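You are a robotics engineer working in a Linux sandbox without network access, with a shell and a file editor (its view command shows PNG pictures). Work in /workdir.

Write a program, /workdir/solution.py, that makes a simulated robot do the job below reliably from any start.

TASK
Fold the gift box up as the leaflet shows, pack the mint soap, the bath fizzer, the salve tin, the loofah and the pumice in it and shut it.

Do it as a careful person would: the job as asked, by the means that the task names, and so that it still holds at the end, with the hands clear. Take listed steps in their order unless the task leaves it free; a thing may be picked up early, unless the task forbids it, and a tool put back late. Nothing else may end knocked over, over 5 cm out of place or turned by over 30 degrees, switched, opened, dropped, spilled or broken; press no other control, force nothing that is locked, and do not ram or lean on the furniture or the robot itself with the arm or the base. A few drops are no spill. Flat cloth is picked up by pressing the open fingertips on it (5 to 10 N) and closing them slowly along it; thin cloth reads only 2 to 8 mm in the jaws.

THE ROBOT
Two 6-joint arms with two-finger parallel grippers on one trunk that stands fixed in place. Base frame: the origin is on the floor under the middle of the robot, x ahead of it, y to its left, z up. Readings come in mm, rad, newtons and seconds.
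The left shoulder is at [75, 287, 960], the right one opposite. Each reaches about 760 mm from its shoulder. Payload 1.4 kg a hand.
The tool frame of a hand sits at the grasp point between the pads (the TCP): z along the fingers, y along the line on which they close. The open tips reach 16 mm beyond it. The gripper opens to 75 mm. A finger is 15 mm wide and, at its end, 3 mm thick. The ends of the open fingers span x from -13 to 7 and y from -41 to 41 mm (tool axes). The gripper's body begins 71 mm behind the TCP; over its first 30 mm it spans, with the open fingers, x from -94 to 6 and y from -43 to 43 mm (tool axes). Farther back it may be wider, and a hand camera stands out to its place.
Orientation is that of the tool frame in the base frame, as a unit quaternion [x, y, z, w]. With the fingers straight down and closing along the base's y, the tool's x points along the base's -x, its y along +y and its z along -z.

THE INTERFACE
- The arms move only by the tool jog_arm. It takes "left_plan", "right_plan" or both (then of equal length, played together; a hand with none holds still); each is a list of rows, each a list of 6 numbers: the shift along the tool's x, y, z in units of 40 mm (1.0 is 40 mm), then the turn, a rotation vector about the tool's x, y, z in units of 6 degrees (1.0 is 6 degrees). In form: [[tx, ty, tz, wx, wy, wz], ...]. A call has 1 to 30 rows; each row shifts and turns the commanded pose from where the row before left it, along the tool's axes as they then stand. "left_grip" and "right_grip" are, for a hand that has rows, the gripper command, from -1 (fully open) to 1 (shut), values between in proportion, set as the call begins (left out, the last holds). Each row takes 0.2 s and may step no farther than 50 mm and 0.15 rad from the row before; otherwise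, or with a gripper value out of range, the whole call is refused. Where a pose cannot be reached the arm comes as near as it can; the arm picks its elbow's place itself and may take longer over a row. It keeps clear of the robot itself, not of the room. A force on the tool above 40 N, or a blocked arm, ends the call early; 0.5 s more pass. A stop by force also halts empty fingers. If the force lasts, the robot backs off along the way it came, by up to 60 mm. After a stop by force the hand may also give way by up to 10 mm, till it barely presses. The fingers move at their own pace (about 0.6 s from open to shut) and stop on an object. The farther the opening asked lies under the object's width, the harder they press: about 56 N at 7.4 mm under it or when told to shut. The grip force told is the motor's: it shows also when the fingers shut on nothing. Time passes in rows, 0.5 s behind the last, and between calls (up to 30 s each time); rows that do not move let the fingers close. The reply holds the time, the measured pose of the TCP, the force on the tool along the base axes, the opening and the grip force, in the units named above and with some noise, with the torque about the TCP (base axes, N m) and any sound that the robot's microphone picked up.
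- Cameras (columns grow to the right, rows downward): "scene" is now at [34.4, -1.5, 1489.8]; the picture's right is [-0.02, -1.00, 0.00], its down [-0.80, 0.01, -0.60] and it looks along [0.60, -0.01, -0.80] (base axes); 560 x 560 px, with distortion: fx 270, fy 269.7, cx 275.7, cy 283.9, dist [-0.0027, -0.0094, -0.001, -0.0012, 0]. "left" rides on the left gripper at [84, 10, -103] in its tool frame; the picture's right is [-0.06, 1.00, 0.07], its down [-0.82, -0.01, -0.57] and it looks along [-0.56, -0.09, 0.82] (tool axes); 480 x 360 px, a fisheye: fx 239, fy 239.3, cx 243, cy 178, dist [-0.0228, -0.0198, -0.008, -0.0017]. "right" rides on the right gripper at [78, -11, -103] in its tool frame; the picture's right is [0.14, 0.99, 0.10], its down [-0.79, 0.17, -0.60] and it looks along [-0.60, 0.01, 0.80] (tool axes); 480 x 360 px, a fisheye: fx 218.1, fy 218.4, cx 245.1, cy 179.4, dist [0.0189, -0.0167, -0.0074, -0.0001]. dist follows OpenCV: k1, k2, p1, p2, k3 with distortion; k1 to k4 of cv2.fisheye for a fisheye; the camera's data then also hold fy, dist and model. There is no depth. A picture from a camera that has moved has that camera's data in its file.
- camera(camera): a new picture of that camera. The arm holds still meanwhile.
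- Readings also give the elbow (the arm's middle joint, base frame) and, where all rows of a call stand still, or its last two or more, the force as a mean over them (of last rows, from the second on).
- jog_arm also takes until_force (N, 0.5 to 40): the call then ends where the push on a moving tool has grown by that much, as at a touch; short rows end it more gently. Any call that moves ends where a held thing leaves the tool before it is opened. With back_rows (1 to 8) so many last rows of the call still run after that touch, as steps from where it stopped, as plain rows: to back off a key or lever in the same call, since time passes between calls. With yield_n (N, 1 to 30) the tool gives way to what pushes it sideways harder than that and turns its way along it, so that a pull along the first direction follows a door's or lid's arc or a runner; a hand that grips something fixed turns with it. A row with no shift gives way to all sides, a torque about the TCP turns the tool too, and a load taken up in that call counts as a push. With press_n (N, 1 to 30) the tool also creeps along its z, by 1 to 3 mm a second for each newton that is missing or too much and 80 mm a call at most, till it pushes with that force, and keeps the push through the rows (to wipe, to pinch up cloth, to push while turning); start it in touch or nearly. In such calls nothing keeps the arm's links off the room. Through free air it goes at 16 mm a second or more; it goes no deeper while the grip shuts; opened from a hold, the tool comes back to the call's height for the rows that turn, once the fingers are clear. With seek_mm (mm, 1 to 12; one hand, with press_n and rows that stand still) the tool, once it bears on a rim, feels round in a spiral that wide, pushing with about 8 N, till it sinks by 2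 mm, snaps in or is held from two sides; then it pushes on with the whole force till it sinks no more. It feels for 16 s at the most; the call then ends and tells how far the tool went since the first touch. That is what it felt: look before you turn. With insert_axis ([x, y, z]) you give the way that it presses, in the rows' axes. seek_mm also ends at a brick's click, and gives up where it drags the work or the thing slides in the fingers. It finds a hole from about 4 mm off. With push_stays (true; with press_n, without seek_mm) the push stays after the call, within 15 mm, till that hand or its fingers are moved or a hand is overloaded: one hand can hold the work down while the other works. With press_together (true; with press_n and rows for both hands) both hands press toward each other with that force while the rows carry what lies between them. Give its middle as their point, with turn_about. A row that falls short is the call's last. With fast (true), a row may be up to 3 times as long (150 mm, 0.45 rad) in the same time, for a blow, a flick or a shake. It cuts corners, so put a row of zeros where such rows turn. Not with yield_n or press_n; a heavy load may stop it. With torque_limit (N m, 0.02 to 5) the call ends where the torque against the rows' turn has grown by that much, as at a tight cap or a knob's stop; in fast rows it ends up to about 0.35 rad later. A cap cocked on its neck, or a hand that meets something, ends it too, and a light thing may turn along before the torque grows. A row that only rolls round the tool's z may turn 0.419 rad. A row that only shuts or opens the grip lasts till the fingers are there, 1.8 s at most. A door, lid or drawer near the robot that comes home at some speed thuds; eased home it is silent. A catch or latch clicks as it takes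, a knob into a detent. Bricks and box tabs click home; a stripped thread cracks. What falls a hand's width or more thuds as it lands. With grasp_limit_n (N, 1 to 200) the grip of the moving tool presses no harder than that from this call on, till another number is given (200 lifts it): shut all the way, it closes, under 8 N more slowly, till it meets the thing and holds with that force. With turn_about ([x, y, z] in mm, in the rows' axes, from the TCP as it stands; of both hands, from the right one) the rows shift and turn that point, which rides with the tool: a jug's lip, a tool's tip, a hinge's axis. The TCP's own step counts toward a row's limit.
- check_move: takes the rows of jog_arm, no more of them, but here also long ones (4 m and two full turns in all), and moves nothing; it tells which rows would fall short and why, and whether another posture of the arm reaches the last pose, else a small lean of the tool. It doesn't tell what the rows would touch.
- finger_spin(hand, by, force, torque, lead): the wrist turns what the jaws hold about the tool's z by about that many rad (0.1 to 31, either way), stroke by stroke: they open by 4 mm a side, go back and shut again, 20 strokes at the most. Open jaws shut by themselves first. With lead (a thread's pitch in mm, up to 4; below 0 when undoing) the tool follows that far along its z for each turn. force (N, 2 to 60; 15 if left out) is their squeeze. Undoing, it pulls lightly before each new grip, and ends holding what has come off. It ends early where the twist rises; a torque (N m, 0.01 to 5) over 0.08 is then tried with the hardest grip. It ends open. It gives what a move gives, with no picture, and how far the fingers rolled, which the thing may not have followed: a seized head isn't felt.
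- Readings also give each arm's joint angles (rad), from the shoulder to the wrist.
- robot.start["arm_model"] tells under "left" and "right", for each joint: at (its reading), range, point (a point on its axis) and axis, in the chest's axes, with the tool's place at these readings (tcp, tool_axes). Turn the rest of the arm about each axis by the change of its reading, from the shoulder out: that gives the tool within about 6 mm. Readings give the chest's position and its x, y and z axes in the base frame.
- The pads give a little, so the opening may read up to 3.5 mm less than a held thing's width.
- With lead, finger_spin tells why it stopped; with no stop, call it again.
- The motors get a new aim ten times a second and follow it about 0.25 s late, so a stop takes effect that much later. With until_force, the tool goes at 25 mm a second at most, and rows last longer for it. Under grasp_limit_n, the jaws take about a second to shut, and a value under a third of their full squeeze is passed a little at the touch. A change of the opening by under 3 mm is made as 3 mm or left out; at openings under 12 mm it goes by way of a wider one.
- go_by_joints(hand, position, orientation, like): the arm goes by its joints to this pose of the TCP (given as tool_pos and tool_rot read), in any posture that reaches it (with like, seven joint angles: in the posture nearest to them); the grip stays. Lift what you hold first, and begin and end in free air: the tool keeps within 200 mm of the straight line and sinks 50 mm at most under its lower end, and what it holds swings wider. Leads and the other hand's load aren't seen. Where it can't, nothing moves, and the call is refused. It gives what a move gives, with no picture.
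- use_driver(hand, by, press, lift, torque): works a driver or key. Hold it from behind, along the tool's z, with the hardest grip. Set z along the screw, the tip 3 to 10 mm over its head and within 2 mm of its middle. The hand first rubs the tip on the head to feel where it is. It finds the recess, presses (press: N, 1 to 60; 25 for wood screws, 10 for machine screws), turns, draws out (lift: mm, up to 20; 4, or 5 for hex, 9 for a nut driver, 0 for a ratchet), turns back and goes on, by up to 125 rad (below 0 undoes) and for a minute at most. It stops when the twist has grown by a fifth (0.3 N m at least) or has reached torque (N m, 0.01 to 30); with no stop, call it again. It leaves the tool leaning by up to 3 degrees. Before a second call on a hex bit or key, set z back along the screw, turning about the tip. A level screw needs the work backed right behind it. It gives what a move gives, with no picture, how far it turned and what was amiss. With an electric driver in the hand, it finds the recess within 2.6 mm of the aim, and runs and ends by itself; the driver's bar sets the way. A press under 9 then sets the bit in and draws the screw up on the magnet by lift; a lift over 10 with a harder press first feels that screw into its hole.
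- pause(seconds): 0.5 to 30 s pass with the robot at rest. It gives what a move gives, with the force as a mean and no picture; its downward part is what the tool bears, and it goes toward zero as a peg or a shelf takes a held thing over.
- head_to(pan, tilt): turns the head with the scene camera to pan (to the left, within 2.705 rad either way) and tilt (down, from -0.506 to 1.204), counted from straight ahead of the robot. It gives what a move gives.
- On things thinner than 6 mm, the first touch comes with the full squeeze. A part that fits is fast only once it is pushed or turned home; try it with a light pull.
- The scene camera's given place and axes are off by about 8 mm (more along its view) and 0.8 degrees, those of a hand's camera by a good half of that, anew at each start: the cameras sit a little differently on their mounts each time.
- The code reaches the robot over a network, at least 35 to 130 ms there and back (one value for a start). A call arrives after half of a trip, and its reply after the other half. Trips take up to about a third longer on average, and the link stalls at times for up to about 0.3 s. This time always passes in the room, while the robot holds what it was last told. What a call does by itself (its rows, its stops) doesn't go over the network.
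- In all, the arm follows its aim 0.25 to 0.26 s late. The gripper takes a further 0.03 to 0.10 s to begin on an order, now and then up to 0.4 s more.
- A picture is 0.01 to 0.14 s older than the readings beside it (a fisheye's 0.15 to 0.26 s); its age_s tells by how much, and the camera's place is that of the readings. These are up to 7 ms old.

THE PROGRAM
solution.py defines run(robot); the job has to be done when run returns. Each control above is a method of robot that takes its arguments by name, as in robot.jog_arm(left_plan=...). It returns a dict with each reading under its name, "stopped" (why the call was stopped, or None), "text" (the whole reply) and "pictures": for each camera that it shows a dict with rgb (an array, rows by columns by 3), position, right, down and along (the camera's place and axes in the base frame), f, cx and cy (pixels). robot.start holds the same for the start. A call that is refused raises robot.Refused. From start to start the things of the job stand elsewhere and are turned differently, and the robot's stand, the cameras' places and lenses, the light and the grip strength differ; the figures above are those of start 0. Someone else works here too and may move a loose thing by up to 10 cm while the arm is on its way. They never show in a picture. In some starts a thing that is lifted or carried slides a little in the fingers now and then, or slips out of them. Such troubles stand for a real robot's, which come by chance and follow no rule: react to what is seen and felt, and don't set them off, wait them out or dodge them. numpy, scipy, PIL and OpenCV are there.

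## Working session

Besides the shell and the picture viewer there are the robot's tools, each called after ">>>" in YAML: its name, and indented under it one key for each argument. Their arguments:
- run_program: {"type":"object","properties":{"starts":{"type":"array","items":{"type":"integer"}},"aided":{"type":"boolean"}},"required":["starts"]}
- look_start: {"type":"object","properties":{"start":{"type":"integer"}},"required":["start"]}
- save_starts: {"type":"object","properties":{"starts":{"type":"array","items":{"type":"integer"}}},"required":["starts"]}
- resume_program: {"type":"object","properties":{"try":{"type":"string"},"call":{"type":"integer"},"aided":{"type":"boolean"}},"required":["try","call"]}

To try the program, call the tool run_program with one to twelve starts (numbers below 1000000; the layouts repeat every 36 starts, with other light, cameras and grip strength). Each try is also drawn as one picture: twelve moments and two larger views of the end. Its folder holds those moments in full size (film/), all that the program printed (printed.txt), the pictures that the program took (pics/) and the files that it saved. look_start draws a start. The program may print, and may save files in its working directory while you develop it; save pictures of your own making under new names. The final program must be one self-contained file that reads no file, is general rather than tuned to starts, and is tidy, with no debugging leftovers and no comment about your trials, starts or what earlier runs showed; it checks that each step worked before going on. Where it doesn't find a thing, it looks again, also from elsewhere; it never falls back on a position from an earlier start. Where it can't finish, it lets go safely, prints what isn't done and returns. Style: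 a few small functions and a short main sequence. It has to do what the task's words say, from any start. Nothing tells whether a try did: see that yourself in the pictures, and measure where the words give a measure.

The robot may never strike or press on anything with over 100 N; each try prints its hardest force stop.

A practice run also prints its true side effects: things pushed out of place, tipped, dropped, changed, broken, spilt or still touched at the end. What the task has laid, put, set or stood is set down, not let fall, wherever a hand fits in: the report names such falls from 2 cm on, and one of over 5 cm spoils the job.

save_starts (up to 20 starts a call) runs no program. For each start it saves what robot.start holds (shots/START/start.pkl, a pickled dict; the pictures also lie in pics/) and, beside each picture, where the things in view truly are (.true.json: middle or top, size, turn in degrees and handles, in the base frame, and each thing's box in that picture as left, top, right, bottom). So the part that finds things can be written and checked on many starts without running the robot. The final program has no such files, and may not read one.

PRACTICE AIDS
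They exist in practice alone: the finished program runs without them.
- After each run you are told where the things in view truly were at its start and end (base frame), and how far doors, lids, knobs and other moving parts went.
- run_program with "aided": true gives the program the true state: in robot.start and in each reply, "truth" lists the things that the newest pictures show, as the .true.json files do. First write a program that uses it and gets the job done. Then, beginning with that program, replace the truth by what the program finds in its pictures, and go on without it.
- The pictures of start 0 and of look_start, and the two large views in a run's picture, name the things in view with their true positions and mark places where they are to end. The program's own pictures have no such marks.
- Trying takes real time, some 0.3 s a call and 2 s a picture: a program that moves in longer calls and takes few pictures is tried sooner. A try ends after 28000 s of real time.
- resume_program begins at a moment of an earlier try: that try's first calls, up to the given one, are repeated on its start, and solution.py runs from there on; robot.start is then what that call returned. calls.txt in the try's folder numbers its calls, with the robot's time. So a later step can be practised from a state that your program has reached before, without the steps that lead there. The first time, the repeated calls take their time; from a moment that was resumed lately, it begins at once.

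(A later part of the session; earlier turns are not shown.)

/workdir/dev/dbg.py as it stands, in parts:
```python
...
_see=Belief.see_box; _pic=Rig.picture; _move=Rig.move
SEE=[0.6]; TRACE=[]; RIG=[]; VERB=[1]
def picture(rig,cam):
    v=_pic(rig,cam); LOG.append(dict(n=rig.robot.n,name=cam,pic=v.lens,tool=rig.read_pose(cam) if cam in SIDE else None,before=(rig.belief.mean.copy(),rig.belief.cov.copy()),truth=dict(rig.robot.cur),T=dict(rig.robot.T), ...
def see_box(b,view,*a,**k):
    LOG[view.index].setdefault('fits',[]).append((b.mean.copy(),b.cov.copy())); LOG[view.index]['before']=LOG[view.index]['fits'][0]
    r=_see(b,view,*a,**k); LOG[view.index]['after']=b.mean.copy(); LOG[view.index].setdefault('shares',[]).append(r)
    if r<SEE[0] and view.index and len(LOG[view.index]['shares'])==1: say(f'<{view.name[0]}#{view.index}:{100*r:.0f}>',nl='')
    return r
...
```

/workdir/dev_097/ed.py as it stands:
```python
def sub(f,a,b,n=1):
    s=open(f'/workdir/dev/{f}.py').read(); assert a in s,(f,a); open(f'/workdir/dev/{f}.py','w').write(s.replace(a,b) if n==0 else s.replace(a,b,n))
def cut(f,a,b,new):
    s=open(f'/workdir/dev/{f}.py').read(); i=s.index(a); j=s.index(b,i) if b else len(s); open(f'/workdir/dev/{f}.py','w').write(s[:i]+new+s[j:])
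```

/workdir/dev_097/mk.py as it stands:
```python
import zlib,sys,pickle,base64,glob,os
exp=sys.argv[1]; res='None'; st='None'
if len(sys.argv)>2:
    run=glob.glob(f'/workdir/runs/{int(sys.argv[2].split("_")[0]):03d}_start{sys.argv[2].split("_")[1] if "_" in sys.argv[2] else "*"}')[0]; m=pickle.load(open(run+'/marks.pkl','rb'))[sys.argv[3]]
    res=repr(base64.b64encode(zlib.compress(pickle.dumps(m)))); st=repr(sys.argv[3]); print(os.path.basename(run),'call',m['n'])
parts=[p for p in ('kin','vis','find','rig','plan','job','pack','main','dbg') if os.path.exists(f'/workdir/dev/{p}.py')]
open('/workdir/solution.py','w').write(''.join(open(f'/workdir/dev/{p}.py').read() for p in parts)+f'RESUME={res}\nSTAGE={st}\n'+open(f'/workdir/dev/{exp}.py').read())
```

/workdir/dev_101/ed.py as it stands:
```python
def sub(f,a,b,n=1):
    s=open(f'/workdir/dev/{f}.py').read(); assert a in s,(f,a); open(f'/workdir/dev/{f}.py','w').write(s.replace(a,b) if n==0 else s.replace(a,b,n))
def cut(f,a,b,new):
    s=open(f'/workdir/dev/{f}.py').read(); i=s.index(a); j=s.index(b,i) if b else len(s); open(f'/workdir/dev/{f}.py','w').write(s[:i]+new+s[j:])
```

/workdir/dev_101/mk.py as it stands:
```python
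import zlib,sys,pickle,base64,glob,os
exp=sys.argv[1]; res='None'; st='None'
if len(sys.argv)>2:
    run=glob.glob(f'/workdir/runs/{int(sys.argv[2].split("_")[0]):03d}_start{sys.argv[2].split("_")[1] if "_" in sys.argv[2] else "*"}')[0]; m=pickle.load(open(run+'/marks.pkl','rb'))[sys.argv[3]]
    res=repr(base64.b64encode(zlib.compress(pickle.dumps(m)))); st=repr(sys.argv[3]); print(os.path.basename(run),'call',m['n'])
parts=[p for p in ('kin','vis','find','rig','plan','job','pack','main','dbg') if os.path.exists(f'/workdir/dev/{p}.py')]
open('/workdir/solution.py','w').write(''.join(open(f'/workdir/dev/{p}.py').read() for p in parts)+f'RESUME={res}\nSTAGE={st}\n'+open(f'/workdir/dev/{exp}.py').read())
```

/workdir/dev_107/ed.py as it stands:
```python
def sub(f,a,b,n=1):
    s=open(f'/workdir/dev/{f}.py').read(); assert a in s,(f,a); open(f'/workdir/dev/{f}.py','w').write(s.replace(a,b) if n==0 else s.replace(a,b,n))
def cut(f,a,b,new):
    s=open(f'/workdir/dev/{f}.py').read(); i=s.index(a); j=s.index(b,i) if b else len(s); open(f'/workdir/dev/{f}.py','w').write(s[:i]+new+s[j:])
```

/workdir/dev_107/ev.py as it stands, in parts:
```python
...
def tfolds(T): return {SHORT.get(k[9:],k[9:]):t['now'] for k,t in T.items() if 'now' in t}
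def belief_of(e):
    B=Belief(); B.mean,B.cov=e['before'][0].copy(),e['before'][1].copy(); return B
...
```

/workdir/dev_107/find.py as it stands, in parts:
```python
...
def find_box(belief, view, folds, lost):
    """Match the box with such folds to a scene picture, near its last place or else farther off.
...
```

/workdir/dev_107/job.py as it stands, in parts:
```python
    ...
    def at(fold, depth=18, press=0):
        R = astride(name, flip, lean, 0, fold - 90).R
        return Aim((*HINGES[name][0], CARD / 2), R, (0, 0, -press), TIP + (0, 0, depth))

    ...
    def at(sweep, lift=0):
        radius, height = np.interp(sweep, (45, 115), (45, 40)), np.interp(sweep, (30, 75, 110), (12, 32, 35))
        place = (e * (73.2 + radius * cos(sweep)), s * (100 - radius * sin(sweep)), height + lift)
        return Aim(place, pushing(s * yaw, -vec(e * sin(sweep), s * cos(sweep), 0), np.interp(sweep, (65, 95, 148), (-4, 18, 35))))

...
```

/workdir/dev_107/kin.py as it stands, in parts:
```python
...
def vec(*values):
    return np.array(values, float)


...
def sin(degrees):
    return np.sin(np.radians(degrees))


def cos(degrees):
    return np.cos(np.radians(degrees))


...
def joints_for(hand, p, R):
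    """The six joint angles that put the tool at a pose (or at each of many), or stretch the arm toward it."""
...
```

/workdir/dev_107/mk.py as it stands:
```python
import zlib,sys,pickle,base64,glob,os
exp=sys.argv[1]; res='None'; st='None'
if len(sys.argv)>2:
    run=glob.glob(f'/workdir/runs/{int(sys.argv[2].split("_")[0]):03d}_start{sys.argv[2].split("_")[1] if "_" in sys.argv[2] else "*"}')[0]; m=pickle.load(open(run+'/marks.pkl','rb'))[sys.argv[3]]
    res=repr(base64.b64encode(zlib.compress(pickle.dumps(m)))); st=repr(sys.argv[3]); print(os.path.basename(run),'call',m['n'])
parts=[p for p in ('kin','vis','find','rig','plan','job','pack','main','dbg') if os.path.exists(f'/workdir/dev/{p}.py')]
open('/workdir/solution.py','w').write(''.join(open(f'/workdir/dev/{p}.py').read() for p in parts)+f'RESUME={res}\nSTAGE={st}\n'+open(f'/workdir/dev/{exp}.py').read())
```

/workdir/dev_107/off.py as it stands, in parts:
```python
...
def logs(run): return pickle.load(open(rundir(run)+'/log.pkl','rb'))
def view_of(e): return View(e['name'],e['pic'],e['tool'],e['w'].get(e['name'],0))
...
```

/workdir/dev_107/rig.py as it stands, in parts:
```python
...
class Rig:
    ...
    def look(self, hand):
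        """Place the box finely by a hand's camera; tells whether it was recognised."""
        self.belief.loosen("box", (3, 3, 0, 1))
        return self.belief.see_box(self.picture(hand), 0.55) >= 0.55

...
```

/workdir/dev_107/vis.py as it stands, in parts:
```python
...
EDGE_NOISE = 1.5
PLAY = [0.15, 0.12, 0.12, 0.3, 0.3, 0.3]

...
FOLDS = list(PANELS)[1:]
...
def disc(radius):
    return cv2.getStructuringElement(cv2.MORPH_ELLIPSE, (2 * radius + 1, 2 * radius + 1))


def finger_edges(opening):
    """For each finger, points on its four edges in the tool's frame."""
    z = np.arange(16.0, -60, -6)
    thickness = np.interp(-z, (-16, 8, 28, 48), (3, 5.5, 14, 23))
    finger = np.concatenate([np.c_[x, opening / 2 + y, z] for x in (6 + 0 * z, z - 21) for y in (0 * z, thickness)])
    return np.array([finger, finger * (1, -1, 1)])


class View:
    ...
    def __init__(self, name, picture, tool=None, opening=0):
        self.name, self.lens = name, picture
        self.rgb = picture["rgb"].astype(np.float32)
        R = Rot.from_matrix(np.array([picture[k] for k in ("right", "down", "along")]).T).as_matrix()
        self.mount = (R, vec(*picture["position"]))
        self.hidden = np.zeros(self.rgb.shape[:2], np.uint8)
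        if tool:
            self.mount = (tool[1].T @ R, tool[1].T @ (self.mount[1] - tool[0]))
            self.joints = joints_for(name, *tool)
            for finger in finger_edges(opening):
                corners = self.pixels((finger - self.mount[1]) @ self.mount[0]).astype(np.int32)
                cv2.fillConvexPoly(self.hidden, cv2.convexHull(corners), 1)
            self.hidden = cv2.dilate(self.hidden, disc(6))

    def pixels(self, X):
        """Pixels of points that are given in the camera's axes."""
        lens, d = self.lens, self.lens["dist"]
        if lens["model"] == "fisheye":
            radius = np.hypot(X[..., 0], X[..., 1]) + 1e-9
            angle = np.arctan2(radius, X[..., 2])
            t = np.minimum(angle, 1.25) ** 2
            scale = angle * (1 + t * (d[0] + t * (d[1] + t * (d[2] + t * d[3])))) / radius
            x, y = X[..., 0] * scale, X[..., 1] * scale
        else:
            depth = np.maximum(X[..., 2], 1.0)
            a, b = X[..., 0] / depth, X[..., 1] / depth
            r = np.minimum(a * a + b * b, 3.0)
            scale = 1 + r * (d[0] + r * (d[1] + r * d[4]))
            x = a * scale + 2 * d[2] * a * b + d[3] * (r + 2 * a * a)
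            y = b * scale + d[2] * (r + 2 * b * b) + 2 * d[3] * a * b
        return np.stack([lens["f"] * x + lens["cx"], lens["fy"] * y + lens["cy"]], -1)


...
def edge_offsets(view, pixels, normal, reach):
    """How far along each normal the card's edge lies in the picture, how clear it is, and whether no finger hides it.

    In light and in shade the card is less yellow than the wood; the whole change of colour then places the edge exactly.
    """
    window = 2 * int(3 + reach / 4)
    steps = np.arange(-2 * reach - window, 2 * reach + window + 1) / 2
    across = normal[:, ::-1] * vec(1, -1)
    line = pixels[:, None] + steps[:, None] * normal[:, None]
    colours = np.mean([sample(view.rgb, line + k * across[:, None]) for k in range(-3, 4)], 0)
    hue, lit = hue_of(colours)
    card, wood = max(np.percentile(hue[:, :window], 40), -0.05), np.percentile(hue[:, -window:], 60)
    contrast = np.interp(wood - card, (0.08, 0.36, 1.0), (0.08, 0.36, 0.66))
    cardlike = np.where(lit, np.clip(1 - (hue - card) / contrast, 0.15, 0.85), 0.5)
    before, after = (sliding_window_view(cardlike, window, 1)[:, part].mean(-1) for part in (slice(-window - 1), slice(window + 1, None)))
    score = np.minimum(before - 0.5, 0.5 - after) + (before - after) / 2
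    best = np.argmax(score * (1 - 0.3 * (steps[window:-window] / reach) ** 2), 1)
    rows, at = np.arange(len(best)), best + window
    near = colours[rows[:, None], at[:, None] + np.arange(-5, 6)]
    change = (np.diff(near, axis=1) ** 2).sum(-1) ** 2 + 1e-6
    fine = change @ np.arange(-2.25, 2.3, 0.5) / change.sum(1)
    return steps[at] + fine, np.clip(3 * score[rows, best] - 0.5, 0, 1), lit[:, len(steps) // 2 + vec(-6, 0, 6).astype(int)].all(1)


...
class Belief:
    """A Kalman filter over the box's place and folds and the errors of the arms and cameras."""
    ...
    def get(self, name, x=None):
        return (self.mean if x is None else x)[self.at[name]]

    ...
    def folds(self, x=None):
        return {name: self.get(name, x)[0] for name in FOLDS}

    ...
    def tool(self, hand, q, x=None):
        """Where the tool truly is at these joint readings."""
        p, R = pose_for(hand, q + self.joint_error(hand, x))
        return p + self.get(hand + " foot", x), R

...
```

View /tmp/a.png

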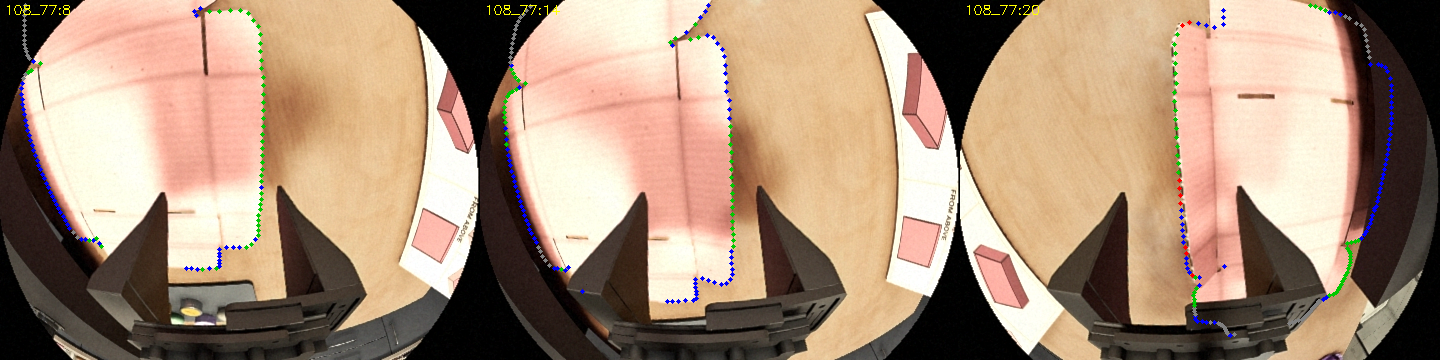

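```bash
cd /workdir; python3 - <<'E'
exec(open('dev/ed.py').read())
cut('vis','        self.hidden = np.zeros(self.rgb.shape[:2], np.uint8)','    def pixels(','''        solids = list((PLATE_PIECES - self.mount[1]) @ R)
        if tool:
            self.mount = (tool[1].T @ R, tool[1].T @ (self.mount[1] - tool[0]))
            self.joints = joints_for(name, *tool)
            solids += list((finger_edges(opening) - self.mount[1]) @ self.mount[0])
        hidden = np.zeros(self.rgb.shape[:2], np.uint8)
        for solid in solids:
            cv2.fillConvexPoly(hidden, cv2.convexHull(self.pixels(solid).astype(np.int32)), 1)
        self.hidden = cv2.dilate(hidden, disc(6 if tool else 2))

''')
sub('vis','PLAY = [0.15','PLATE_PIECES = vec(*[list(product((80, 163), (y, y + 40), (792, 890))) for y in range(-400, 400, 40)])\nPLAY = [0.15')
sub('vis','''    In light and in shade the card is less yellow than the wood; the whole change of colour then places the edge exactly.
''','''    In light and in shade the card is less yellow than the wood, and in glare it is much bluer;
    the whole change of colour then places the edge exactly.
''')
sub('vis','''    best = np.argmax(score *''','''    if reach <= 5:
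        blue = np.log(colours[..., 2] + 30)
        score = np.maximum(score, (blue[:, window - 4:-window - 4] - blue[:, window + 4:4 - window]).clip(max=0.3))
    best = np.argmax(score *''')
E
cat > /tmp/cmp.py <<'E'
exec(open('/workdir/dev/ev.py').read().split("if __name__")[0])
for r in sys.argv[1:]:
    rows=[]
    for i,e in enumerate(logs(r)):
        if len(e.get('shares',[]))!=1 or i<8: continue
        B=belief_of(e); s=B.see_box(view_of(e)); A=Belief(); A.mean=e['after']; tf=tfolds(e['T'])
        loose=[k for k in FOLDS if e['before'][1][B.at[k][0],B.at[k][0]]>30 and k in tf and 'ear' not in k]
        d=B.get('box')-A.get('box'); rows.append((e['name']=='scene',e['shares'][0],s,np.hypot(*d[:2]),max([abs(A.folds()[k]-tf[k]) for k in loose]+[0]),max([abs(B.folds()[k]-tf[k]) for k in loose]+[0]),i))
    rows=np.array(rows)
    for sc in (0,1):
        x=rows[rows[:,0]==sc]; print(r,'hand scene'.split()[sc],len(x),'old',100*np.percentile(x[:,1],(0,10,50)),'new',100*np.percentile(x[:,2],(0,10,50)),'shift',np.percentile(x[:,3],(50,90,100)),int(x[x[:,3].argmax(),6]),'fold',x[x[:,4]>0][:,4:6].mean(0))
E
OMP_NUM_THREADS=1 python3 /tmp/cmp.py 108_77 108_57 108_75 108_72 2>/dev/null; cut -c1-30 /tmp/dry2.txt; cat /tmp/dry2.log
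```

```text
108_77 hand 53 old [36.4 50.5 81. ] new [63.3 89.2 96.6] shift [0.1 1.3 6.2] 20 fold [3.4 2.4]
108_77 scene 11 old [80.3 80.3 86.5] new [90.4 97.2 98.4] shift [0.  0.2 0.3] 42 fold [4.6 1.3]
108_57 hand 81 old [79.8 90.1 97.6] new [88.5 95.5 98.4] shift [0.  0.3 3.5] 58 fold [2.  1.8]
108_57 scene 30 old [80.3 82.5 93.9] new [83.7 87.7 96.3] shift [0.1 0.2 0.8] 98 fold [2.3 2.4]
108_75 hand 74 old [80.2 87.1 96. ] new [86.9 90.4 97.1] shift [0.  0.2 1.3] 101 fold [1.7 1.7]
108_75 scene 26 old [80.1 83.  92.9] new [82.  84.3 93.7] shift [0.  0.3 1. ] 85 fold [3.3 3.3]
108_72 hand 81 old [72.3 89.1 96.4] new [77.2 91.9 97.8] shift [0.1 0.2 1.2] 51 fold [1.7 1.7]
108_72 scene 41 old [87.7 90.5 97.1] new [90.6 93.6 97.5] shift [0.  0.2 0.5] 85 fold [1.3 1.3]
108_75 [349 164 -3] lils scls 
108_77 [274 276 86] lirs scrs 
108_64 [331 98 110] lils lirs 
108_72 [421 146 30] lils scls 
```

```bash
cd /workdir; cat > /tmp/fa.py <<'E'
exec(open('/workdir/dev/ev.py').read().split("if __name__")[0])
rng=np.random.default_rng(1); rows=[]
for r in sys.argv[1:]:
    for i,e in list(enumerate(logs(r)))[8::5]:
        if 'after' not in e: continue
        B=belief_of(e); A=Belief(); A.mean=e['after']; a=rng.uniform(0,6.3); d=rng.uniform(20,90); B.mean[:4]+=(d*np.cos(a),d*np.sin(a),0,rng.normal()*8); v=view_of(e)
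        if e['name']=='scene': s,B=find_box(B,v,{},False)
        else: s=B.see_box(v,0)
        rows.append((e['name']=='scene',s,np.hypot(*(B.get('box')-A.get('box'))[:2]),d))
rows=np.array(rows)
for sc in (0,1):
    x=rows[rows[:,0]==sc]; w=x[x[:,2]>10]; print(sc,len(x),'right',(x[:,2]<=10).sum(),'wrong shares',np.sort(w[:,1]*100)[::-1][:14].round(), w[np.argsort(-w[:,1])][:6,2])
E
OMP_NUM_THREADS=1 python3 /tmp/fa.py 108_77 108_57 108_75 108_72 2>/dev/null; cat /tmp/dry2.txt | grep 108_77
```

```text
108_77 [274 276 86] lirs scrs [384 286 80] lils scls bers [384 400 60] ??5bels tulbe turfe [432 400 60] ??4tulfe [300 400 45] turbe [312 381 50] tif [348 229 50] rof [264 229 0] lilw sclw belw lirw scrw berw lif [324 229 80] scf bef tib shl 46s
```

```bash
cd /workdir; sed -i 's/^        else: s=B.see_box(v,0)/        else: s=B.see_box(v,0.01)/' /tmp/fa.py; OMP_NUM_THREADS=1 python3 /tmp/fa.py 108_77 108_57 108_75 108_72 2>&1 | tail -5
```

```text
0 62 right 9 wrong shares [66. 64. 62. 57. 54. 50. 44. 43. 43. 43. 42. 37. 36. 36.] [22.5 19.3 18.6 67.1 44.8 11.6]
1 28 right 27 wrong shares [79.] [15.3]
```

```bash
cd /workdir; python3 - <<'E'
exec(open('dev/ed.py').read())
sub('rig','self.picture(hand), 0.55) >= 0.55','self.picture(hand), 0.66) >= 0.66')
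sub('dbg','SEE=[0.6]','SEE=[0.68]')
E
python3 dev/mk.py e1
```

```text
(no output)
```

>>> run_program:
  starts: [113,42,44,45,46,47]
  aided: true

```text
start 113: the program ran to its end; ended at 1508 s after 1026 calls; force stops 1, the hardest at 50 N; side effects: none; picture: runs/109_start113/film.png
truly, at the start (base frame, mm): gift box middle [275.0, 277.0, 739.0], turned -4.0 degrees; mint soap middle [224.0, -80.0, 756.0], turned 29.0 degrees; gift box inside top [275.0, 279.0, 740.0], turned -4.0 degrees; bath fizzer middle [299.0, -81.0, 757.0], turned 23.0 degrees; salve tin middle [287.0, -11.0, 756.0], turned -37.0 degrees; loofah middle [221.0, -18.0, 759.0]; pumice middle [358.0, -37.0, 757.0], turned 7.0 degrees; treats board middle [290.0, -31.0, 742.0], turned 94.0 degrees; gift box front wall middle [269.0, 176.0, 739.0], turned to -0.0 degrees (shut 90.0, open 0.0); gift box right side middle [396.0, 270.0, 739.0], turned to 0.0 degrees (shut 90.0, open 0.0); gift box wall top middle [267.0, 148.0, 739.0], turned to -0.0 degrees (shut 90.0, open 0.0); gift box right front ear middle [389.0, 167.0, 739.0], turned to -0.0 degrees (shut 90.0, open 0.0); gift box back wall middle [281.0, 378.0, 739.0], turned to -0.0 degrees (shut 90.0, open 0.0); gift box inner wall middle [265.0, 121.0, 739.0], turned to -0.0 degrees (shut 90.0, open 0.0); gift box right back ear middle [402.0, 370.0, 739.0], turned to 0.0 degrees (shut 90.0, open 0.0); gift box left side middle [154.0, 285.0, 739.0], turned to 0.0 degrees (shut 90.0, open 0.0)
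truly, at the end (base frame, mm): gift box middle [350.0, 197.0, 739.0], turned -2.0 degrees; mint soap middle [292.0, 169.0, 750.0], turned 35.0 degrees; gift box inside top [350.0, 198.0, 740.0], turned -2.0 degrees; bath fizzer middle [303.0, 243.0, 751.0], turned -43.0 degrees; salve tin middle [398.0, 167.0, 750.0], turned 52.0 degrees; loofah middle [345.0, 215.0, 753.0]; pumice middle [407.0, 238.0, 751.0], turned -122.0 degrees; gift box left back ear middle [284.0, 273.0, 763.0], turned to 89.5 degrees (shut 90.0, open 0.0); gift box back wall middle [353.0, 274.0, 763.0], turned to 87.6 degrees (shut 90.0, open 0.0); gift box right back ear middle [422.0, 267.0, 763.0], turned to 89.4 degrees (shut 90.0, open 0.0); gift box left lid wing middle [259.0, 205.0, 766.0], turned to 92.6 degrees (shut 90.0, open 0.0); gift box left side middle [254.0, 200.0, 763.0], turned to 90.3 degrees (shut 90.0, open 0.0); gift box lid middle [350.0, 204.0, 785.0], turned to 94.5 degrees (shut 90.0, open 0.0); gift box right lid wing middle [441.0, 198.0, 766.0], turned to 93.1 degrees (shut 90.0, open 0.0)
truly, parts that move: gift box front wall turns from 90 (shut) to 0 (open) degrees: -0 at the start, -0.9 to 91 on the way, 89.4 at the end; gift box right side turns from 90 (shut) to 0 (open) degrees: 0 at the start, 0 to 151.4 on the way, 90 at the end; gift box wall top turns from 90 (shut) to 0 (open) degrees: -0 at the start, -0.2 to 97.6 on the way, 84 at the end; gift box right front ear turns from 90 (shut) to 0 (open) degrees: -0 at the start, -41.3 to 153.5 on the way, 89.6 at the end; gift box back wall turns from 90 (shut) to 0 (open) degrees: -0 at the start, -1.4 to 87.7 on the way, 87.6 at the end; gift box inner wall turns from 90 (shut) to 0 (open) degrees: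 -0 at the start, -0 to 109.9 on the way, 95.2 at the end; gift box right back ear turns from 90 (shut) to 0 (open) degrees: 0 at the start, -41.8 to 157.9 on the way, 89.4 at the end; gift box left side turns from 90 (shut) to 0 (open) degrees: 0 at the start, 0 to 146.8 on the way, 90.3 at the end

start 42: the program ran to its end; ended at 1455 s after 919 calls; force stops 0; side effects: none; picture: runs/109_start42/film.png
truly, at the start (base frame, mm): gift box middle [385.0, 301.0, 732.0], turned -51.0 degrees; mint soap middle [546.0, 33.0, 751.0], turned -23.0 degrees; gift box inside top [386.0, 302.0, 734.0], turned -51.0 degrees; bath fizzer middle [612.0, 45.0, 752.0], turned -101.0 degrees; salve tin middle [496.0, -38.0, 751.0], turned -172.0 degrees; loofah middle [597.0, -48.0, 753.0]; pumice middle [532.0, -116.0, 751.0], turned -6.0 degrees; gift box front wall middle [306.0, 237.0, 732.0], turned to -0.0 degrees (shut 90.0, open 0.0); gift box wall top middle [285.0, 220.0, 732.0], turned to -0.0 degrees (shut 90.0, open 0.0); gift box inner wall middle [263.0, 203.0, 732.0], turned to -0.0 degrees (shut 90.0, open 0.0); gift box right front ear middle [382.0, 143.0, 732.0], turned to -0.0 degrees (shut 90.0, open 0.0); gift box left front ear middle [229.0, 331.0, 732.0], turned to -0.0 degrees (shut 90.0, open 0.0); gift box right side middle [461.0, 207.0, 732.0], turned to 0.0 degrees (shut 90.0, open 0.0); gift box left side middle [309.0, 395.0, 732.0], turned to 0.0 degrees (shut 90.0, open 0.0); gift box back wall middle [464.0, 365.0, 732.0], turned to -0.0 degrees (shut 90.0, open 0.0); gift box right back ear middle [539.0, 271.0, 732.0], turned to 0.0 degrees (shut 90.0, open 0.0)
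truly, at the end (base frame, mm): gift box middle [360.0, 219.0, 732.0], turned -1.0 degrees; mint soap middle [313.0, 203.0, 745.0], turned -109.0 degrees; gift box inside top [360.0, 221.0, 734.0], turned -1.0 degrees; bath fizzer middle [310.0, 259.0, 745.0], turned 105.0 degrees; salve tin middle [418.0, 267.0, 744.0], turned -113.0 degrees; loofah middle [416.0, 189.0, 746.0]; pumice middle [370.0, 208.0, 744.0], turned 24.0 degrees; gift box left back ear middle [293.0, 294.0, 756.0], turned to 89.5 degrees (shut 90.0, open 0.0); gift box back wall middle [361.0, 297.0, 757.0], turned to 87.5 degrees (shut 90.0, open 0.0); gift box left lid wing middle [269.0, 225.0, 760.0], turned to 92.5 degrees (shut 90.0, open 0.0); gift box left side middle [264.0, 221.0, 757.0], turned to 91.1 degrees (shut 90.0, open 0.0); gift box lid middle [360.0, 226.0, 779.0], turned to 94.2 degrees (shut 90.0, open 0.0); gift box right side middle [456.0, 218.0, 757.0], turned to 90.1 degrees (shut 90.0, open 0.0)
truly, parts that move: gift box front wall turns from 90 (shut) to 0 (open) degrees: -0 at the start, -0.1 to 90.6 on the way, 89.5 at the end; gift box wall top turns from 90 (shut) to 0 (open) degrees: -0 at the start, -0.2 to 97.4 on the way, 83 at the end; gift box inner wall turns from 90 (shut) to 0 (open) degrees: -0 at the start, -0 to 109.1 on the way, 96.1 at the end; gift box right front ear turns from 90 (shut) to 0 (open) degrees: -0 at the start, -37.1 to 151.2 on the way, 89.6 at the end; gift box left front ear turns from 90 (shut) to 0 (open) degrees: -0 at the start, -27.8 to 154.7 on the way, 89.6 at the end; gift box right side turns from 90 (shut) to 0 (open) degrees: 0 at the start, 0 to 150.3 on the way, 90.1 at the end; gift box left side turns from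 90 (shut) to 0 (open) degrees: 0 at the start, 0 to 148 on the way, 91.1 at the end; gift box back wall turns from 90 (shut) to 0 (open) degrees: -0 at the start, -1.4 to 87.5 on the way, 87.5 at the end

start 44: the program ran to its end; ended at 1337 s after 859 calls; force stops 0; side effects: none; picture: runs/109_start44/film.png
truly, at the start (base frame, mm): gift box middle [442.0, 176.0, 734.0], turned -93.0 degrees; mint soap middle [480.0, -63.0, 753.0], turned 162.0 degrees; gift box inside top [443.0, 176.0, 735.0], turned -93.0 degrees; bath fizzer middle [496.0, -145.0, 753.0], turned 100.0 degrees; salve tin middle [392.0, -132.0, 753.0], turned 64.0 degrees; loofah middle [448.0, -213.0, 754.0]; pumice middle [363.0, -236.0, 753.0], turned 46.0 degrees; gift box right front ear middle [332.0, 61.0, 734.0], turned to -0.0 degrees (shut 90.0, open 0.0); gift box inner wall middle [285.0, 185.0, 734.0], turned to -0.0 degrees (shut 90.0, open 0.0); treats board middle [431.0, -165.0, 737.0], turned -53.0 degrees; gift box wall top middle [313.0, 183.0, 734.0], turned to -0.0 degrees (shut 90.0, open 0.0); gift box front wall middle [340.0, 182.0, 734.0], turned to -0.0 degrees (shut 90.0, open 0.0); gift box right side middle [435.0, 55.0, 734.0], turned to 0.0 degrees (shut 90.0, open 0.0); gift box left front ear middle [346.0, 302.0, 734.0], turned to -0.0 degrees (shut 90.0, open 0.0); gift box right back ear middle [535.0, 49.0, 734.0], turned to 0.0 degrees (shut 90.0, open 0.0); gift box left side middle [448.0, 297.0, 734.0], turned to 0.0 degrees (shut 90.0, open 0.0)
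truly, at the end (base frame, mm): gift box middle [339.0, 100.0, 734.0], turned -1.0 degrees; mint soap middle [284.0, 71.0, 746.0], turned -150.0 degrees; gift box inside top [339.0, 101.0, 735.0], turned -1.0 degrees; bath fizzer middle [385.0, 132.0, 747.0], turned -171.0 degrees; salve tin middle [333.0, 70.0, 746.0], turned 18.0 degrees; loofah middle [321.0, 132.0, 748.0]; pumice middle [387.0, 74.0, 746.0], turned 147.0 degrees; treats board middle [431.0, -165.0, 737.0], turned -53.0 degrees; gift box left back ear middle [272.0, 175.0, 758.0], turned to 89.4 degrees (shut 90.0, open 0.0); gift box back wall middle [341.0, 177.0, 759.0], turned to 87.5 degrees (shut 90.0, open 0.0)
truly, parts that move: gift box right front ear turns from 90 (shut) to 0 (open) degrees: -0 at the start, -28.4 to 153 on the way, 89.6 at the end; gift box inner wall turns from 90 (shut) to 0 (open) degrees: -0 at the start, -0 to 110 on the way, 84.9 at the end; gift box wall top turns from 90 (shut) to 0 (open) degrees: -0 at the start, -0 to 97.3 on the way, 94.2 at the end; gift box front wall turns from 90 (shut) to 0 (open) degrees: -0 at the start, -0 to 90.9 on the way, 89.4 at the end; gift box right side turns from 90 (shut) to 0 (open) degrees: 0 at the start, 0 to 148.4 on the way, 90.7 at the end; gift box left front ear turns from 90 (shut) to 0 (open) degrees: -0 at the start, -27.8 to 136.5 on the way, 89.6 at the end; gift box right back ear turns from 90 (shut) to 0 (open) degrees: 0 at the start, -29 to 154.3 on the way, 87.2 at the end; gift box left side turns from 90 (shut) to 0 (open) degrees: 0 at the start, 0 to 147.8 on the way, 90.1 at the end

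start 45: the program ran to its end; ended at 1351 s after 881 calls; force stops 0; side effects: none; picture: runs/109_start45/film.png
truly, at the start (base frame, mm): gift box middle [430.0, 212.0, 750.0], turned -40.0 degrees; mint soap middle [507.0, -187.0, 767.0], turned -19.0 degrees; gift box inside top [431.0, 213.0, 751.0], turned -40.0 degrees; bath fizzer middle [577.0, -121.0, 768.0], turned 41.0 degrees; salve tin middle [442.0, -118.0, 768.0], turned 93.0 degrees; loofah middle [516.0, -80.0, 769.0]; pumice middle [594.0, -15.0, 769.0], turned -69.0 degrees; gift box wall top middle [346.0, 113.0, 750.0], turned to -0.0 degrees (shut 90.0, open 0.0); gift box inner wall middle [329.0, 92.0, 750.0], turned to -0.0 degrees (shut 90.0, open 0.0); gift box front wall middle [364.0, 134.0, 750.0], turned to -0.0 degrees (shut 90.0, open 0.0); gift box left front ear middle [271.0, 212.0, 750.0], turned to -0.0 degrees (shut 90.0, open 0.0); gift box left side middle [337.0, 290.0, 750.0], turned to 0.0 degrees (shut 90.0, open 0.0); gift box right front ear middle [456.0, 55.0, 750.0], turned to -0.0 degrees (shut 90.0, open 0.0); gift box right side middle [522.0, 133.0, 750.0], turned to 0.0 degrees (shut 90.0, open 0.0); gift box back wall middle [495.0, 289.0, 750.0], turned to -0.0 degrees (shut 90.0, open 0.0); gift box left back ear middle [402.0, 367.0, 750.0], turned to 0.0 degrees (shut 90.0, open 0.0)
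truly, at the end (base frame, mm): gift box middle [360.0, 85.0, 750.0], turned -11.0 degrees; mint soap middle [404.0, 54.0, 761.0], turned 140.0 degrees; gift box inside top [361.0, 87.0, 751.0], turned -11.0 degrees; bath fizzer middle [311.0, 131.0, 762.0], turned 120.0 degrees; salve tin middle [411.0, 115.0, 762.0], turned 172.0 degrees; loofah middle [302.0, 69.0, 763.0]; pumice middle [361.0, 102.0, 763.0], turned -50.0 degrees; gift box left back ear middle [307.0, 170.0, 774.0], turned to 89.5 degrees (shut 90.0, open 0.0); gift box back wall middle [375.0, 161.0, 774.0], turned to 87.5 degrees (shut 90.0, open 0.0)
truly, parts that move: gift box wall top turns from 90 (shut) to 0 (open) degrees: -0 at the start, -0 to 97.4 on the way, 81.6 at the end; gift box inner wall turns from 90 (shut) to 0 (open) degrees: -0 at the start, -0 to 109.5 on the way, 97.5 at the end; gift box front wall turns from 90 (shut) to 0 (open) degrees: -0 at the start, -1.4 to 90.5 on the way, 89.5 at the end; gift box left front ear turns from 90 (shut) to 0 (open) degrees: -0 at the start, -29.9 to 143.6 on the way, 89.6 at the end; gift box left side turns from 90 (shut) to 0 (open) degrees: 0 at the start, 0 to 148.7 on the way, 90.9 at the end; gift box right front ear turns from 90 (shut) to 0 (open) degrees: -0 at the start, -28.3 to 159.6 on the way, 89.6 at the end; gift box right side turns from 90 (shut) to 0 (open) degrees: 0 at the start, 0 to 148.3 on the way, 90.6 at the end; gift box back wall turns from 90 (shut) to 0 (open) degrees: -0 at the start, -1.4 to 90.5 on the way, 87.5 at the end

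start 46: the program ran to its end; ended at 1397 s after 906 calls; force stops 1, the hardest at 40 N; side effects: none; picture: runs/109_start46/film.png
truly, at the start (base frame, mm): gift box middle [457.0, 112.0, 745.0], turned -103.0 degrees; mint soap middle [342.0, -128.0, 764.0], turned -10.0 degrees; gift box inside top [458.0, 112.0, 747.0], turned -103.0 degrees; bath fizzer middle [408.0, -240.0, 764.0], turned -136.0 degrees; salve tin middle [429.0, -135.0, 764.0], turned -108.0 degrees; loofah middle [325.0, -188.0, 765.0]; pumice middle [330.0, -324.0, 764.0], turned -132.0 degrees; gift box right front ear middle [330.0, 17.0, 745.0], turned to -0.0 degrees (shut 90.0, open 0.0); gift box inner wall middle [304.0, 147.0, 745.0], turned to -0.0 degrees (shut 90.0, open 0.0); gift box wall top middle [331.0, 141.0, 745.0], turned to -0.0 degrees (shut 90.0, open 0.0); gift box front wall middle [358.0, 135.0, 745.0], turned to -0.0 degrees (shut 90.0, open 0.0); gift box right side middle [429.0, -6.0, 745.0], turned to 0.0 degrees (shut 90.0, open 0.0); treats board middle [364.0, -220.0, 748.0], turned -17.0 degrees; gift box left front ear middle [384.0, 253.0, 745.0], turned to -0.0 degrees (shut 90.0, open 0.0); gift box right back ear middle [527.0, -29.0, 745.0], turned to 0.0 degrees (shut 90.0, open 0.0); gift box back wall middle [555.0, 89.0, 745.0], turned to -0.0 degrees (shut 90.0, open 0.0)
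truly, at the end (base frame, mm): gift box middle [349.0, 83.0, 745.0], turned -12.0 degrees; mint soap middle [392.0, 52.0, 758.0], turned 138.0 degrees; gift box inside top [350.0, 85.0, 747.0], turned -12.0 degrees; bath fizzer middle [340.0, 67.0, 758.0], turned -147.0 degrees; salve tin middle [368.0, 120.0, 758.0], turned -162.0 degrees; loofah middle [295.0, 129.0, 759.0]; treats board middle [364.0, -220.0, 748.0], turned -17.0 degrees; gift box left back ear middle [296.0, 169.0, 770.0], turned to 89.4 degrees (shut 90.0, open 0.0); gift box back wall middle [365.0, 159.0, 770.0], turned to 87.5 degrees (shut 90.0, open 0.0)
truly, parts that move: gift box right front ear turns from 90 (shut) to 0 (open) degrees: -0 at the start, -29.1 to 150.6 on the way, 89.6 at the end; gift box inner wall turns from 90 (shut) to 0 (open) degrees: -0 at the start, -0 to 109 on the way, 96.9 at the end; gift box wall top turns from 90 (shut) to 0 (open) degrees: -0 at the start, -0 to 98 on the way, 82.2 at the end; gift box front wall turns from 90 (shut) to 0 (open) degrees: -0 at the start, -0 to 90.6 on the way, 89.5 at the end; gift box right side turns from 90 (shut) to 0 (open) degrees: 0 at the start, 0 to 148.5 on the way, 90.4 at the end; gift box left front ear turns from 90 (shut) to 0 (open) degrees: -0 at the start, -27.8 to 148.9 on the way, 89.6 at the end; gift box right back ear turns from 90 (shut) to 0 (open) degrees: 0 at the start, -29.6 to 158.5 on the way, 88.6 at the end; gift box back wall turns from 90 (shut) to 0 (open) degrees: -0 at the start, -1.3 to 88.7 on the way, 87.5 at the end

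start 47: the program ran to its end; ended at 1498 s after 981 calls; force stops 0; side effects: none; picture: runs/109_start47/film.png
truly, at the start (base frame, mm): gift box middle [476.0, 178.0, 747.0], turned -34.0 degrees; mint soap middle [641.0, -226.0, 764.0], turned 163.0 degrees; gift box inside top [477.0, 180.0, 749.0], turned -34.0 degrees; bath fizzer middle [567.0, -205.0, 766.0], turned -24.0 degrees; salve tin middle [626.0, -303.0, 764.0], turned 53.0 degrees; loofah middle [560.0, -270.0, 765.0]; pumice middle [486.0, -254.0, 764.0], turned -125.0 degrees; gift box inner wall middle [389.0, 48.0, 747.0], turned to -0.0 degrees (shut 90.0, open 0.0); gift box left front ear middle [319.0, 160.0, 747.0], turned to -0.0 degrees (shut 90.0, open 0.0); gift box wall top middle [405.0, 71.0, 747.0], turned to -0.0 degrees (shut 90.0, open 0.0); gift box front wall middle [420.0, 94.0, 747.0], turned to -0.0 degrees (shut 90.0, open 0.0); gift box left side middle [375.0, 245.0, 747.0], turned to 0.0 degrees (shut 90.0, open 0.0); gift box right front ear middle [520.0, 26.0, 747.0], turned to -0.0 degrees (shut 90.0, open 0.0); gift box right side middle [577.0, 111.0, 747.0], turned to 0.0 degrees (shut 90.0, open 0.0); gift box left back ear middle [431.0, 329.0, 747.0], turned to 0.0 degrees (shut 90.0, open 0.0); gift box back wall middle [532.0, 263.0, 747.0], turned to -0.0 degrees (shut 90.0, open 0.0)
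truly, at the end (base frame, mm): gift box middle [350.0, 77.0, 747.0], turned -2.0 degrees; mint soap middle [373.0, 119.0, 759.0], turned -96.0 degrees; gift box inside top [350.0, 79.0, 749.0], turned -2.0 degrees; bath fizzer middle [399.0, 54.0, 761.0], turned 19.0 degrees; salve tin middle [298.0, 122.0, 759.0], turned 155.0 degrees; loofah middle [440.0, -16.0, 772.0]; pumice middle [298.0, 55.0, 759.0], turned -117.0 degrees; treats board middle [580.0, -243.0, 750.0], turned -94.0 degrees; gift box left back ear middle [283.0, 152.0, 771.0], turned to 89.5 degrees (shut 90.0, open 0.0); gift box back wall middle [352.0, 155.0, 772.0], turned to 87.5 degrees (shut 90.0, open 0.0)
truly, parts that move: gift box inner wall turns from 90 (shut) to 0 (open) degrees: -0 at the start, -0 to 108.6 on the way, 96.3 at the end; gift box left front ear turns from 90 (shut) to 0 (open) degrees: -0 at the start, -27.8 to 150.3 on the way, 89.6 at the end; gift box wall top turns from 90 (shut) to 0 (open) degrees: -0 at the start, -0 to 98 on the way, 82.8 at the end; gift box front wall turns from 90 (shut) to 0 (open) degrees: -0 at the start, -0 to 90.6 on the way, 89.5 at the end; gift box left side turns from 90 (shut) to 0 (open) degrees: 0 at the start, 0 to 148 on the way, 90.4 at the end; gift box right front ear turns from 90 (shut) to 0 (open) degrees: -0 at the start, -30.7 to 153.5 on the way, 89.6 at the end; gift box right side turns from 90 (shut) to 0 (open) degrees: 0 at the start, 0 to 148.8 on the way, 90.7 at the end; gift box left back ear turns from 90 (shut) to 0 (open) degrees: 0 at the start, -27.8 to 156.3 on the way, 89.5 at the end
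```

```bash
cd /workdir; dev/L 6; python3 - <<'E'
R=open('/tmp/dry2.txt').read().strip().split('\n'); print(len(R),[r.count('[')-1 for r in R],max(int(r.split()[-1][:-1]) for r in R))
for r in R:
    w=r.split(); bad=[x for x in w if x[:2]=='**' or x[:3] in('??-','??0','??1')]
    if bad: print(w[0],*bad)
E
```

```text
##### 109_start113 
box [278 280 737 86]  rs=9 rs=12/17
61 lift L 12 rs >  rs=18/22
96 scoop L rs !! 106 row 6 (L hand): the force on the tool passed its limit at 5 
RECOVER stopped in row 6 (L ha rs=49/20  rs=49/44 rs=62
150 carry lr [288 324 60] >  rs=90
185 carry lr [384 362 70] >  ls=18 ls=28 ls=63
256 carry ll [384 400 60] >  ls=87 lbe=90 [324 324 100] rfe=87 rbe=90 [288 210 -10] [300 381 -30] lfe=76 [252 172 10] [324 400 50]
473 tip L front > front=22 ls=82/88 
491 carry ll [348 229 50] > front=17/24 ls=88 
508 roll R 20 ~~ 541 click, click > front=90 top=83 inner=96 lfe=90 rs=90  [240 153 10]
569 carry lr [264 210 0] > ls=91  lw=23 lw=34 lw=65 lw=93 rw=23 rw=66 rw=94 flap=22/26 [264 172 0] [336 267 90]
772 scoop L flap > flap=67/74 ERR [5 -6 0 1] 
792 tip L back > back=25 == pack 810 t=1182  [348 210 90]mint pumi 
893 take L [-236 125 9] lean13 loof [2 -1 11] !! 894 L OOR the arm would meet the robot's body; short by 19 !! 895 L OOR the arm would meet the robot's body; short by 12 
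RECOVER the fingers missed turned up bath salv loof 
995 shut L !1011 > back=88 lid=94 flap=85 lbe=90/98 == end 1025 t=1508 
##### 109_start42 <r#5:48> 
box [386 302 732 39]  ls=18 ls=27 ls=64 ls=88 rs=18 rs=24/27 rs=67 rs=89 lbe=91 [348 381 -30] lfe=88 [336 229 35] rfe=86 rbe=95
301 tip L front > front=21  [372 229 40]
337 roll R 20 ~~ 370 click, click > front=90 top=82 inner=97 rfe=90  lw=23 lw=33 lw=64
436 carry ll [300 267 10] <s#76:61> > 
454 lift L rw <s#79:61> > rw=23 
471 bend L -10 lw <s#82:56> > lw=93 
490 carry lr [300 286 70] >  rw=67 rw=93 flap=24/27
566 scoop L flap !! 579 L OOR the arm can't take that pose from this posture; > flap=67 
586 tip L back > back=23 == pack 605 t=942 
606 carry ll [348 229 90] <s#103:66> > ls=91 lbe=86/99 <s#104:68> mint 
RECOVER the treat is not there turned up 
slipped salv 
slipped bath 
slipped bath 
782 take R [-279 -243 9] lean32 loof [0 1 12] <r#137:0> put [-289 -152] [0 -2 -1] loof 
RECOVER the treat is not there rbe=92/98 turned up pumi 
888 shut L !905 > back=88 lid=94 flap=86 lbe=90/99 == end 919 t=1455 
##### 109_start44 
box [441 181 735 -4]  ls=18 ls=29 ls=64 ls=88 rs=17 rs=28/33
138 carry ll [348 229 -10] >  rs=65 rs=88 lfe=77 lbe=91 [312 134 0] rbe=88 [372 153 40] rfe=88
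320 tip L front > front=20 ls=84/88 
338 roll R 20 ~~ 373 click, click > front=89 top=94/81 inner=85/99 ls=90 lfe=90 
383 carry ll [276 286 10] >  lw=8 lw=28 lw=65 lw=93 rw=13 rw=30
508 carry ll [276 324 -10] >  rw=65 rw=93 flap=23
588 carry ll [336 115 70] <s#100:64> > 
605 scoop L flap <s#103:66> > flap=66 
625 bend L flap <s#106:64> > flap=72 
644 tip L back > back=23 == pack 663 t=1032  [336 115 90]pumi 
720 take R [-180 -155 9] lean0 mint [3 10 10] put [-29 52] [-3 -2 -4] loof bath salv 
828 shut L !845 > back=88 lid=94 flap=86 == end 859 t=1337 
##### 109_start45 
box [431 211 748 50]  ls=18 ls=29 ls=63
80 carry ll [348 267 -10] >  rs=18/22
114 bend L ls > ls=88 rs=18  rs=29/33 rs=65
172 bend L rs > ls=88 rs=88  lfe=82 lbe=90 [348 305 -10]
255 tuck L rbe 85 > rs=82/88 rbe=93  [420 172 10]
295 tuck R rfe 55 > rs=89 rfe=92 
318 tip L front > front=20 
336 roll R 10 ~~ 369 click, click > front=90 top=81 inner=98 lfe=90 
380 carry ll [288 305 -10] >  rw=5 lw=6 lw=26 rw=23 rw=65 rw=93
517 carry ll [360 229 80] >  lw=64
554 carry lr [300 305 10] >  lw=93
592 carry lr [372 229 90] >  flap=18/22 flap=68
647 tip L back > back=22 == pack 666 t=1015  [360 96 80]mint loof bath salv 
810 take R [-63 -250 9] lean43 pumi [-90 37 10] 
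RECOVER the fingers missed turned up (array([-155., -209., 9.]), 'pumi [1 -4 10]') pumi 
850 shut L !867 > back=88 lid=94 flap=86 == end 881 t=1351 
##### 109_start46 
box [454 114 744 -13]  ls=18 ls=30 ls=64 ls=88 [348 191 -20]
120 lift L rs !! 129 row 6 (L hand): the force on the tool passed its limit at 4 
RECOVER stopped in row 6 (L ha rs=18  rs=30 rs=65 rs=88 lfe=85 lbe=91 [444 115 -40]
255 tuck R rbe 25 > rs=88 rbe=91/96  rfe=86
301 tip L front > front=22  [432 115 -10]
338 roll L 10 !361 > front=90 top=70/75 inner=109/105 lfe=90 rfe=90 
386 lock L > 
401 pinch L 10 ~~ 421 click, click > top=81 inner=98  [276 77 -10]
449 carry ll [264 229 0] >  rw=20 lw=18 lw=33 lw=65 lw=93 rw=34 rw=65 rw=93 flap=24 [336 115 70]
659 scoop L flap !! 673 L OOR the arm can't take that pose from this posture; > flap=66  flap=72
699 tip L back > back=22 == pack 717 t=1110  [348 96 80]mint pumi loof salv bath 
875 shut L !892 > back=88 lid=93 flap=86 == end 906 t=1396 
##### 109_start47 <r#4:65> <r#6:59> 
box [474 176 747 57]  ls=18 ls=30 ls=63
79 carry ll [348 191 -10] >  ls=88 rs=19 rs=29/33 rs=66 rs=88
189 tuck L lfe 100 <r#35:62> 
RECOVER the box is not where it w  lfe=86 lbe=89 [360 134 -40]
263 tuck R rbe 0 <r#49:0> 
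RECOVER the box is not where it w 
281 tuck R rbe 25 > rs=89 rbe=90/96  [432 96 0] rfe=88
345 tip L front > front=22 
363 roll L 10 !386 > front=90 top=70/75 inner=108 lfe=90 
408 lock L <l#70:65> 
RECOVER the box is not where it w front=90/18 top=70/-0 inner=108/0 
418 pinch L 10 ~~ 442 click, click > front=90 top=82 inner=97 
452 carry ll [276 248 0] >  lw=15 lw=32 lw=65 lw=93 [324 20 50]
565 carry ll [372 20 110] >  rw=24 rw=68 rw=92
640 carry ll [348 153 80] > rs=90  flap=26 flap=66 flap=71
717 tip L back > back=22 == pack 736 t=1130  [348 77 90]
764 take R [-353 -207 9] lean0 loof [2 -3 9] <r#128:22> put [-25 -52] [-34 -26 8] pumi bath 
863 take R [-432 -316 9] lean30 salv [4 -9 8] <r#143:62> put [35 48] [9 3 -4] mint 
916 carry lr [348 77 90] !! 917 L OOR the arm would meet the other arm; short by 26. !! 920 L OOR the arm would meet the other arm; short by 29.0 !! 921 L OOR the arm would meet the other arm; short by 26.0 
RECOVER the fingers missed !! 924 L OOR the arm would meet the other arm; short by 19.0  [348 77 90]
949 shut L !966 > back=88 lid=94 flap=86 == end 980 t=1498 
41 [6, 8, 6, 8, 5, 8, 8, 9, 8, 7, 5, 5, 14, 4, 6, 11, 6, 6, 9, 6, 6, 8, 7, 5, 5, 9, 7, 9, 8, 7, 7, 6, 5, 5, 5, 6, 11, 6, 6, 5, 7] 73
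```

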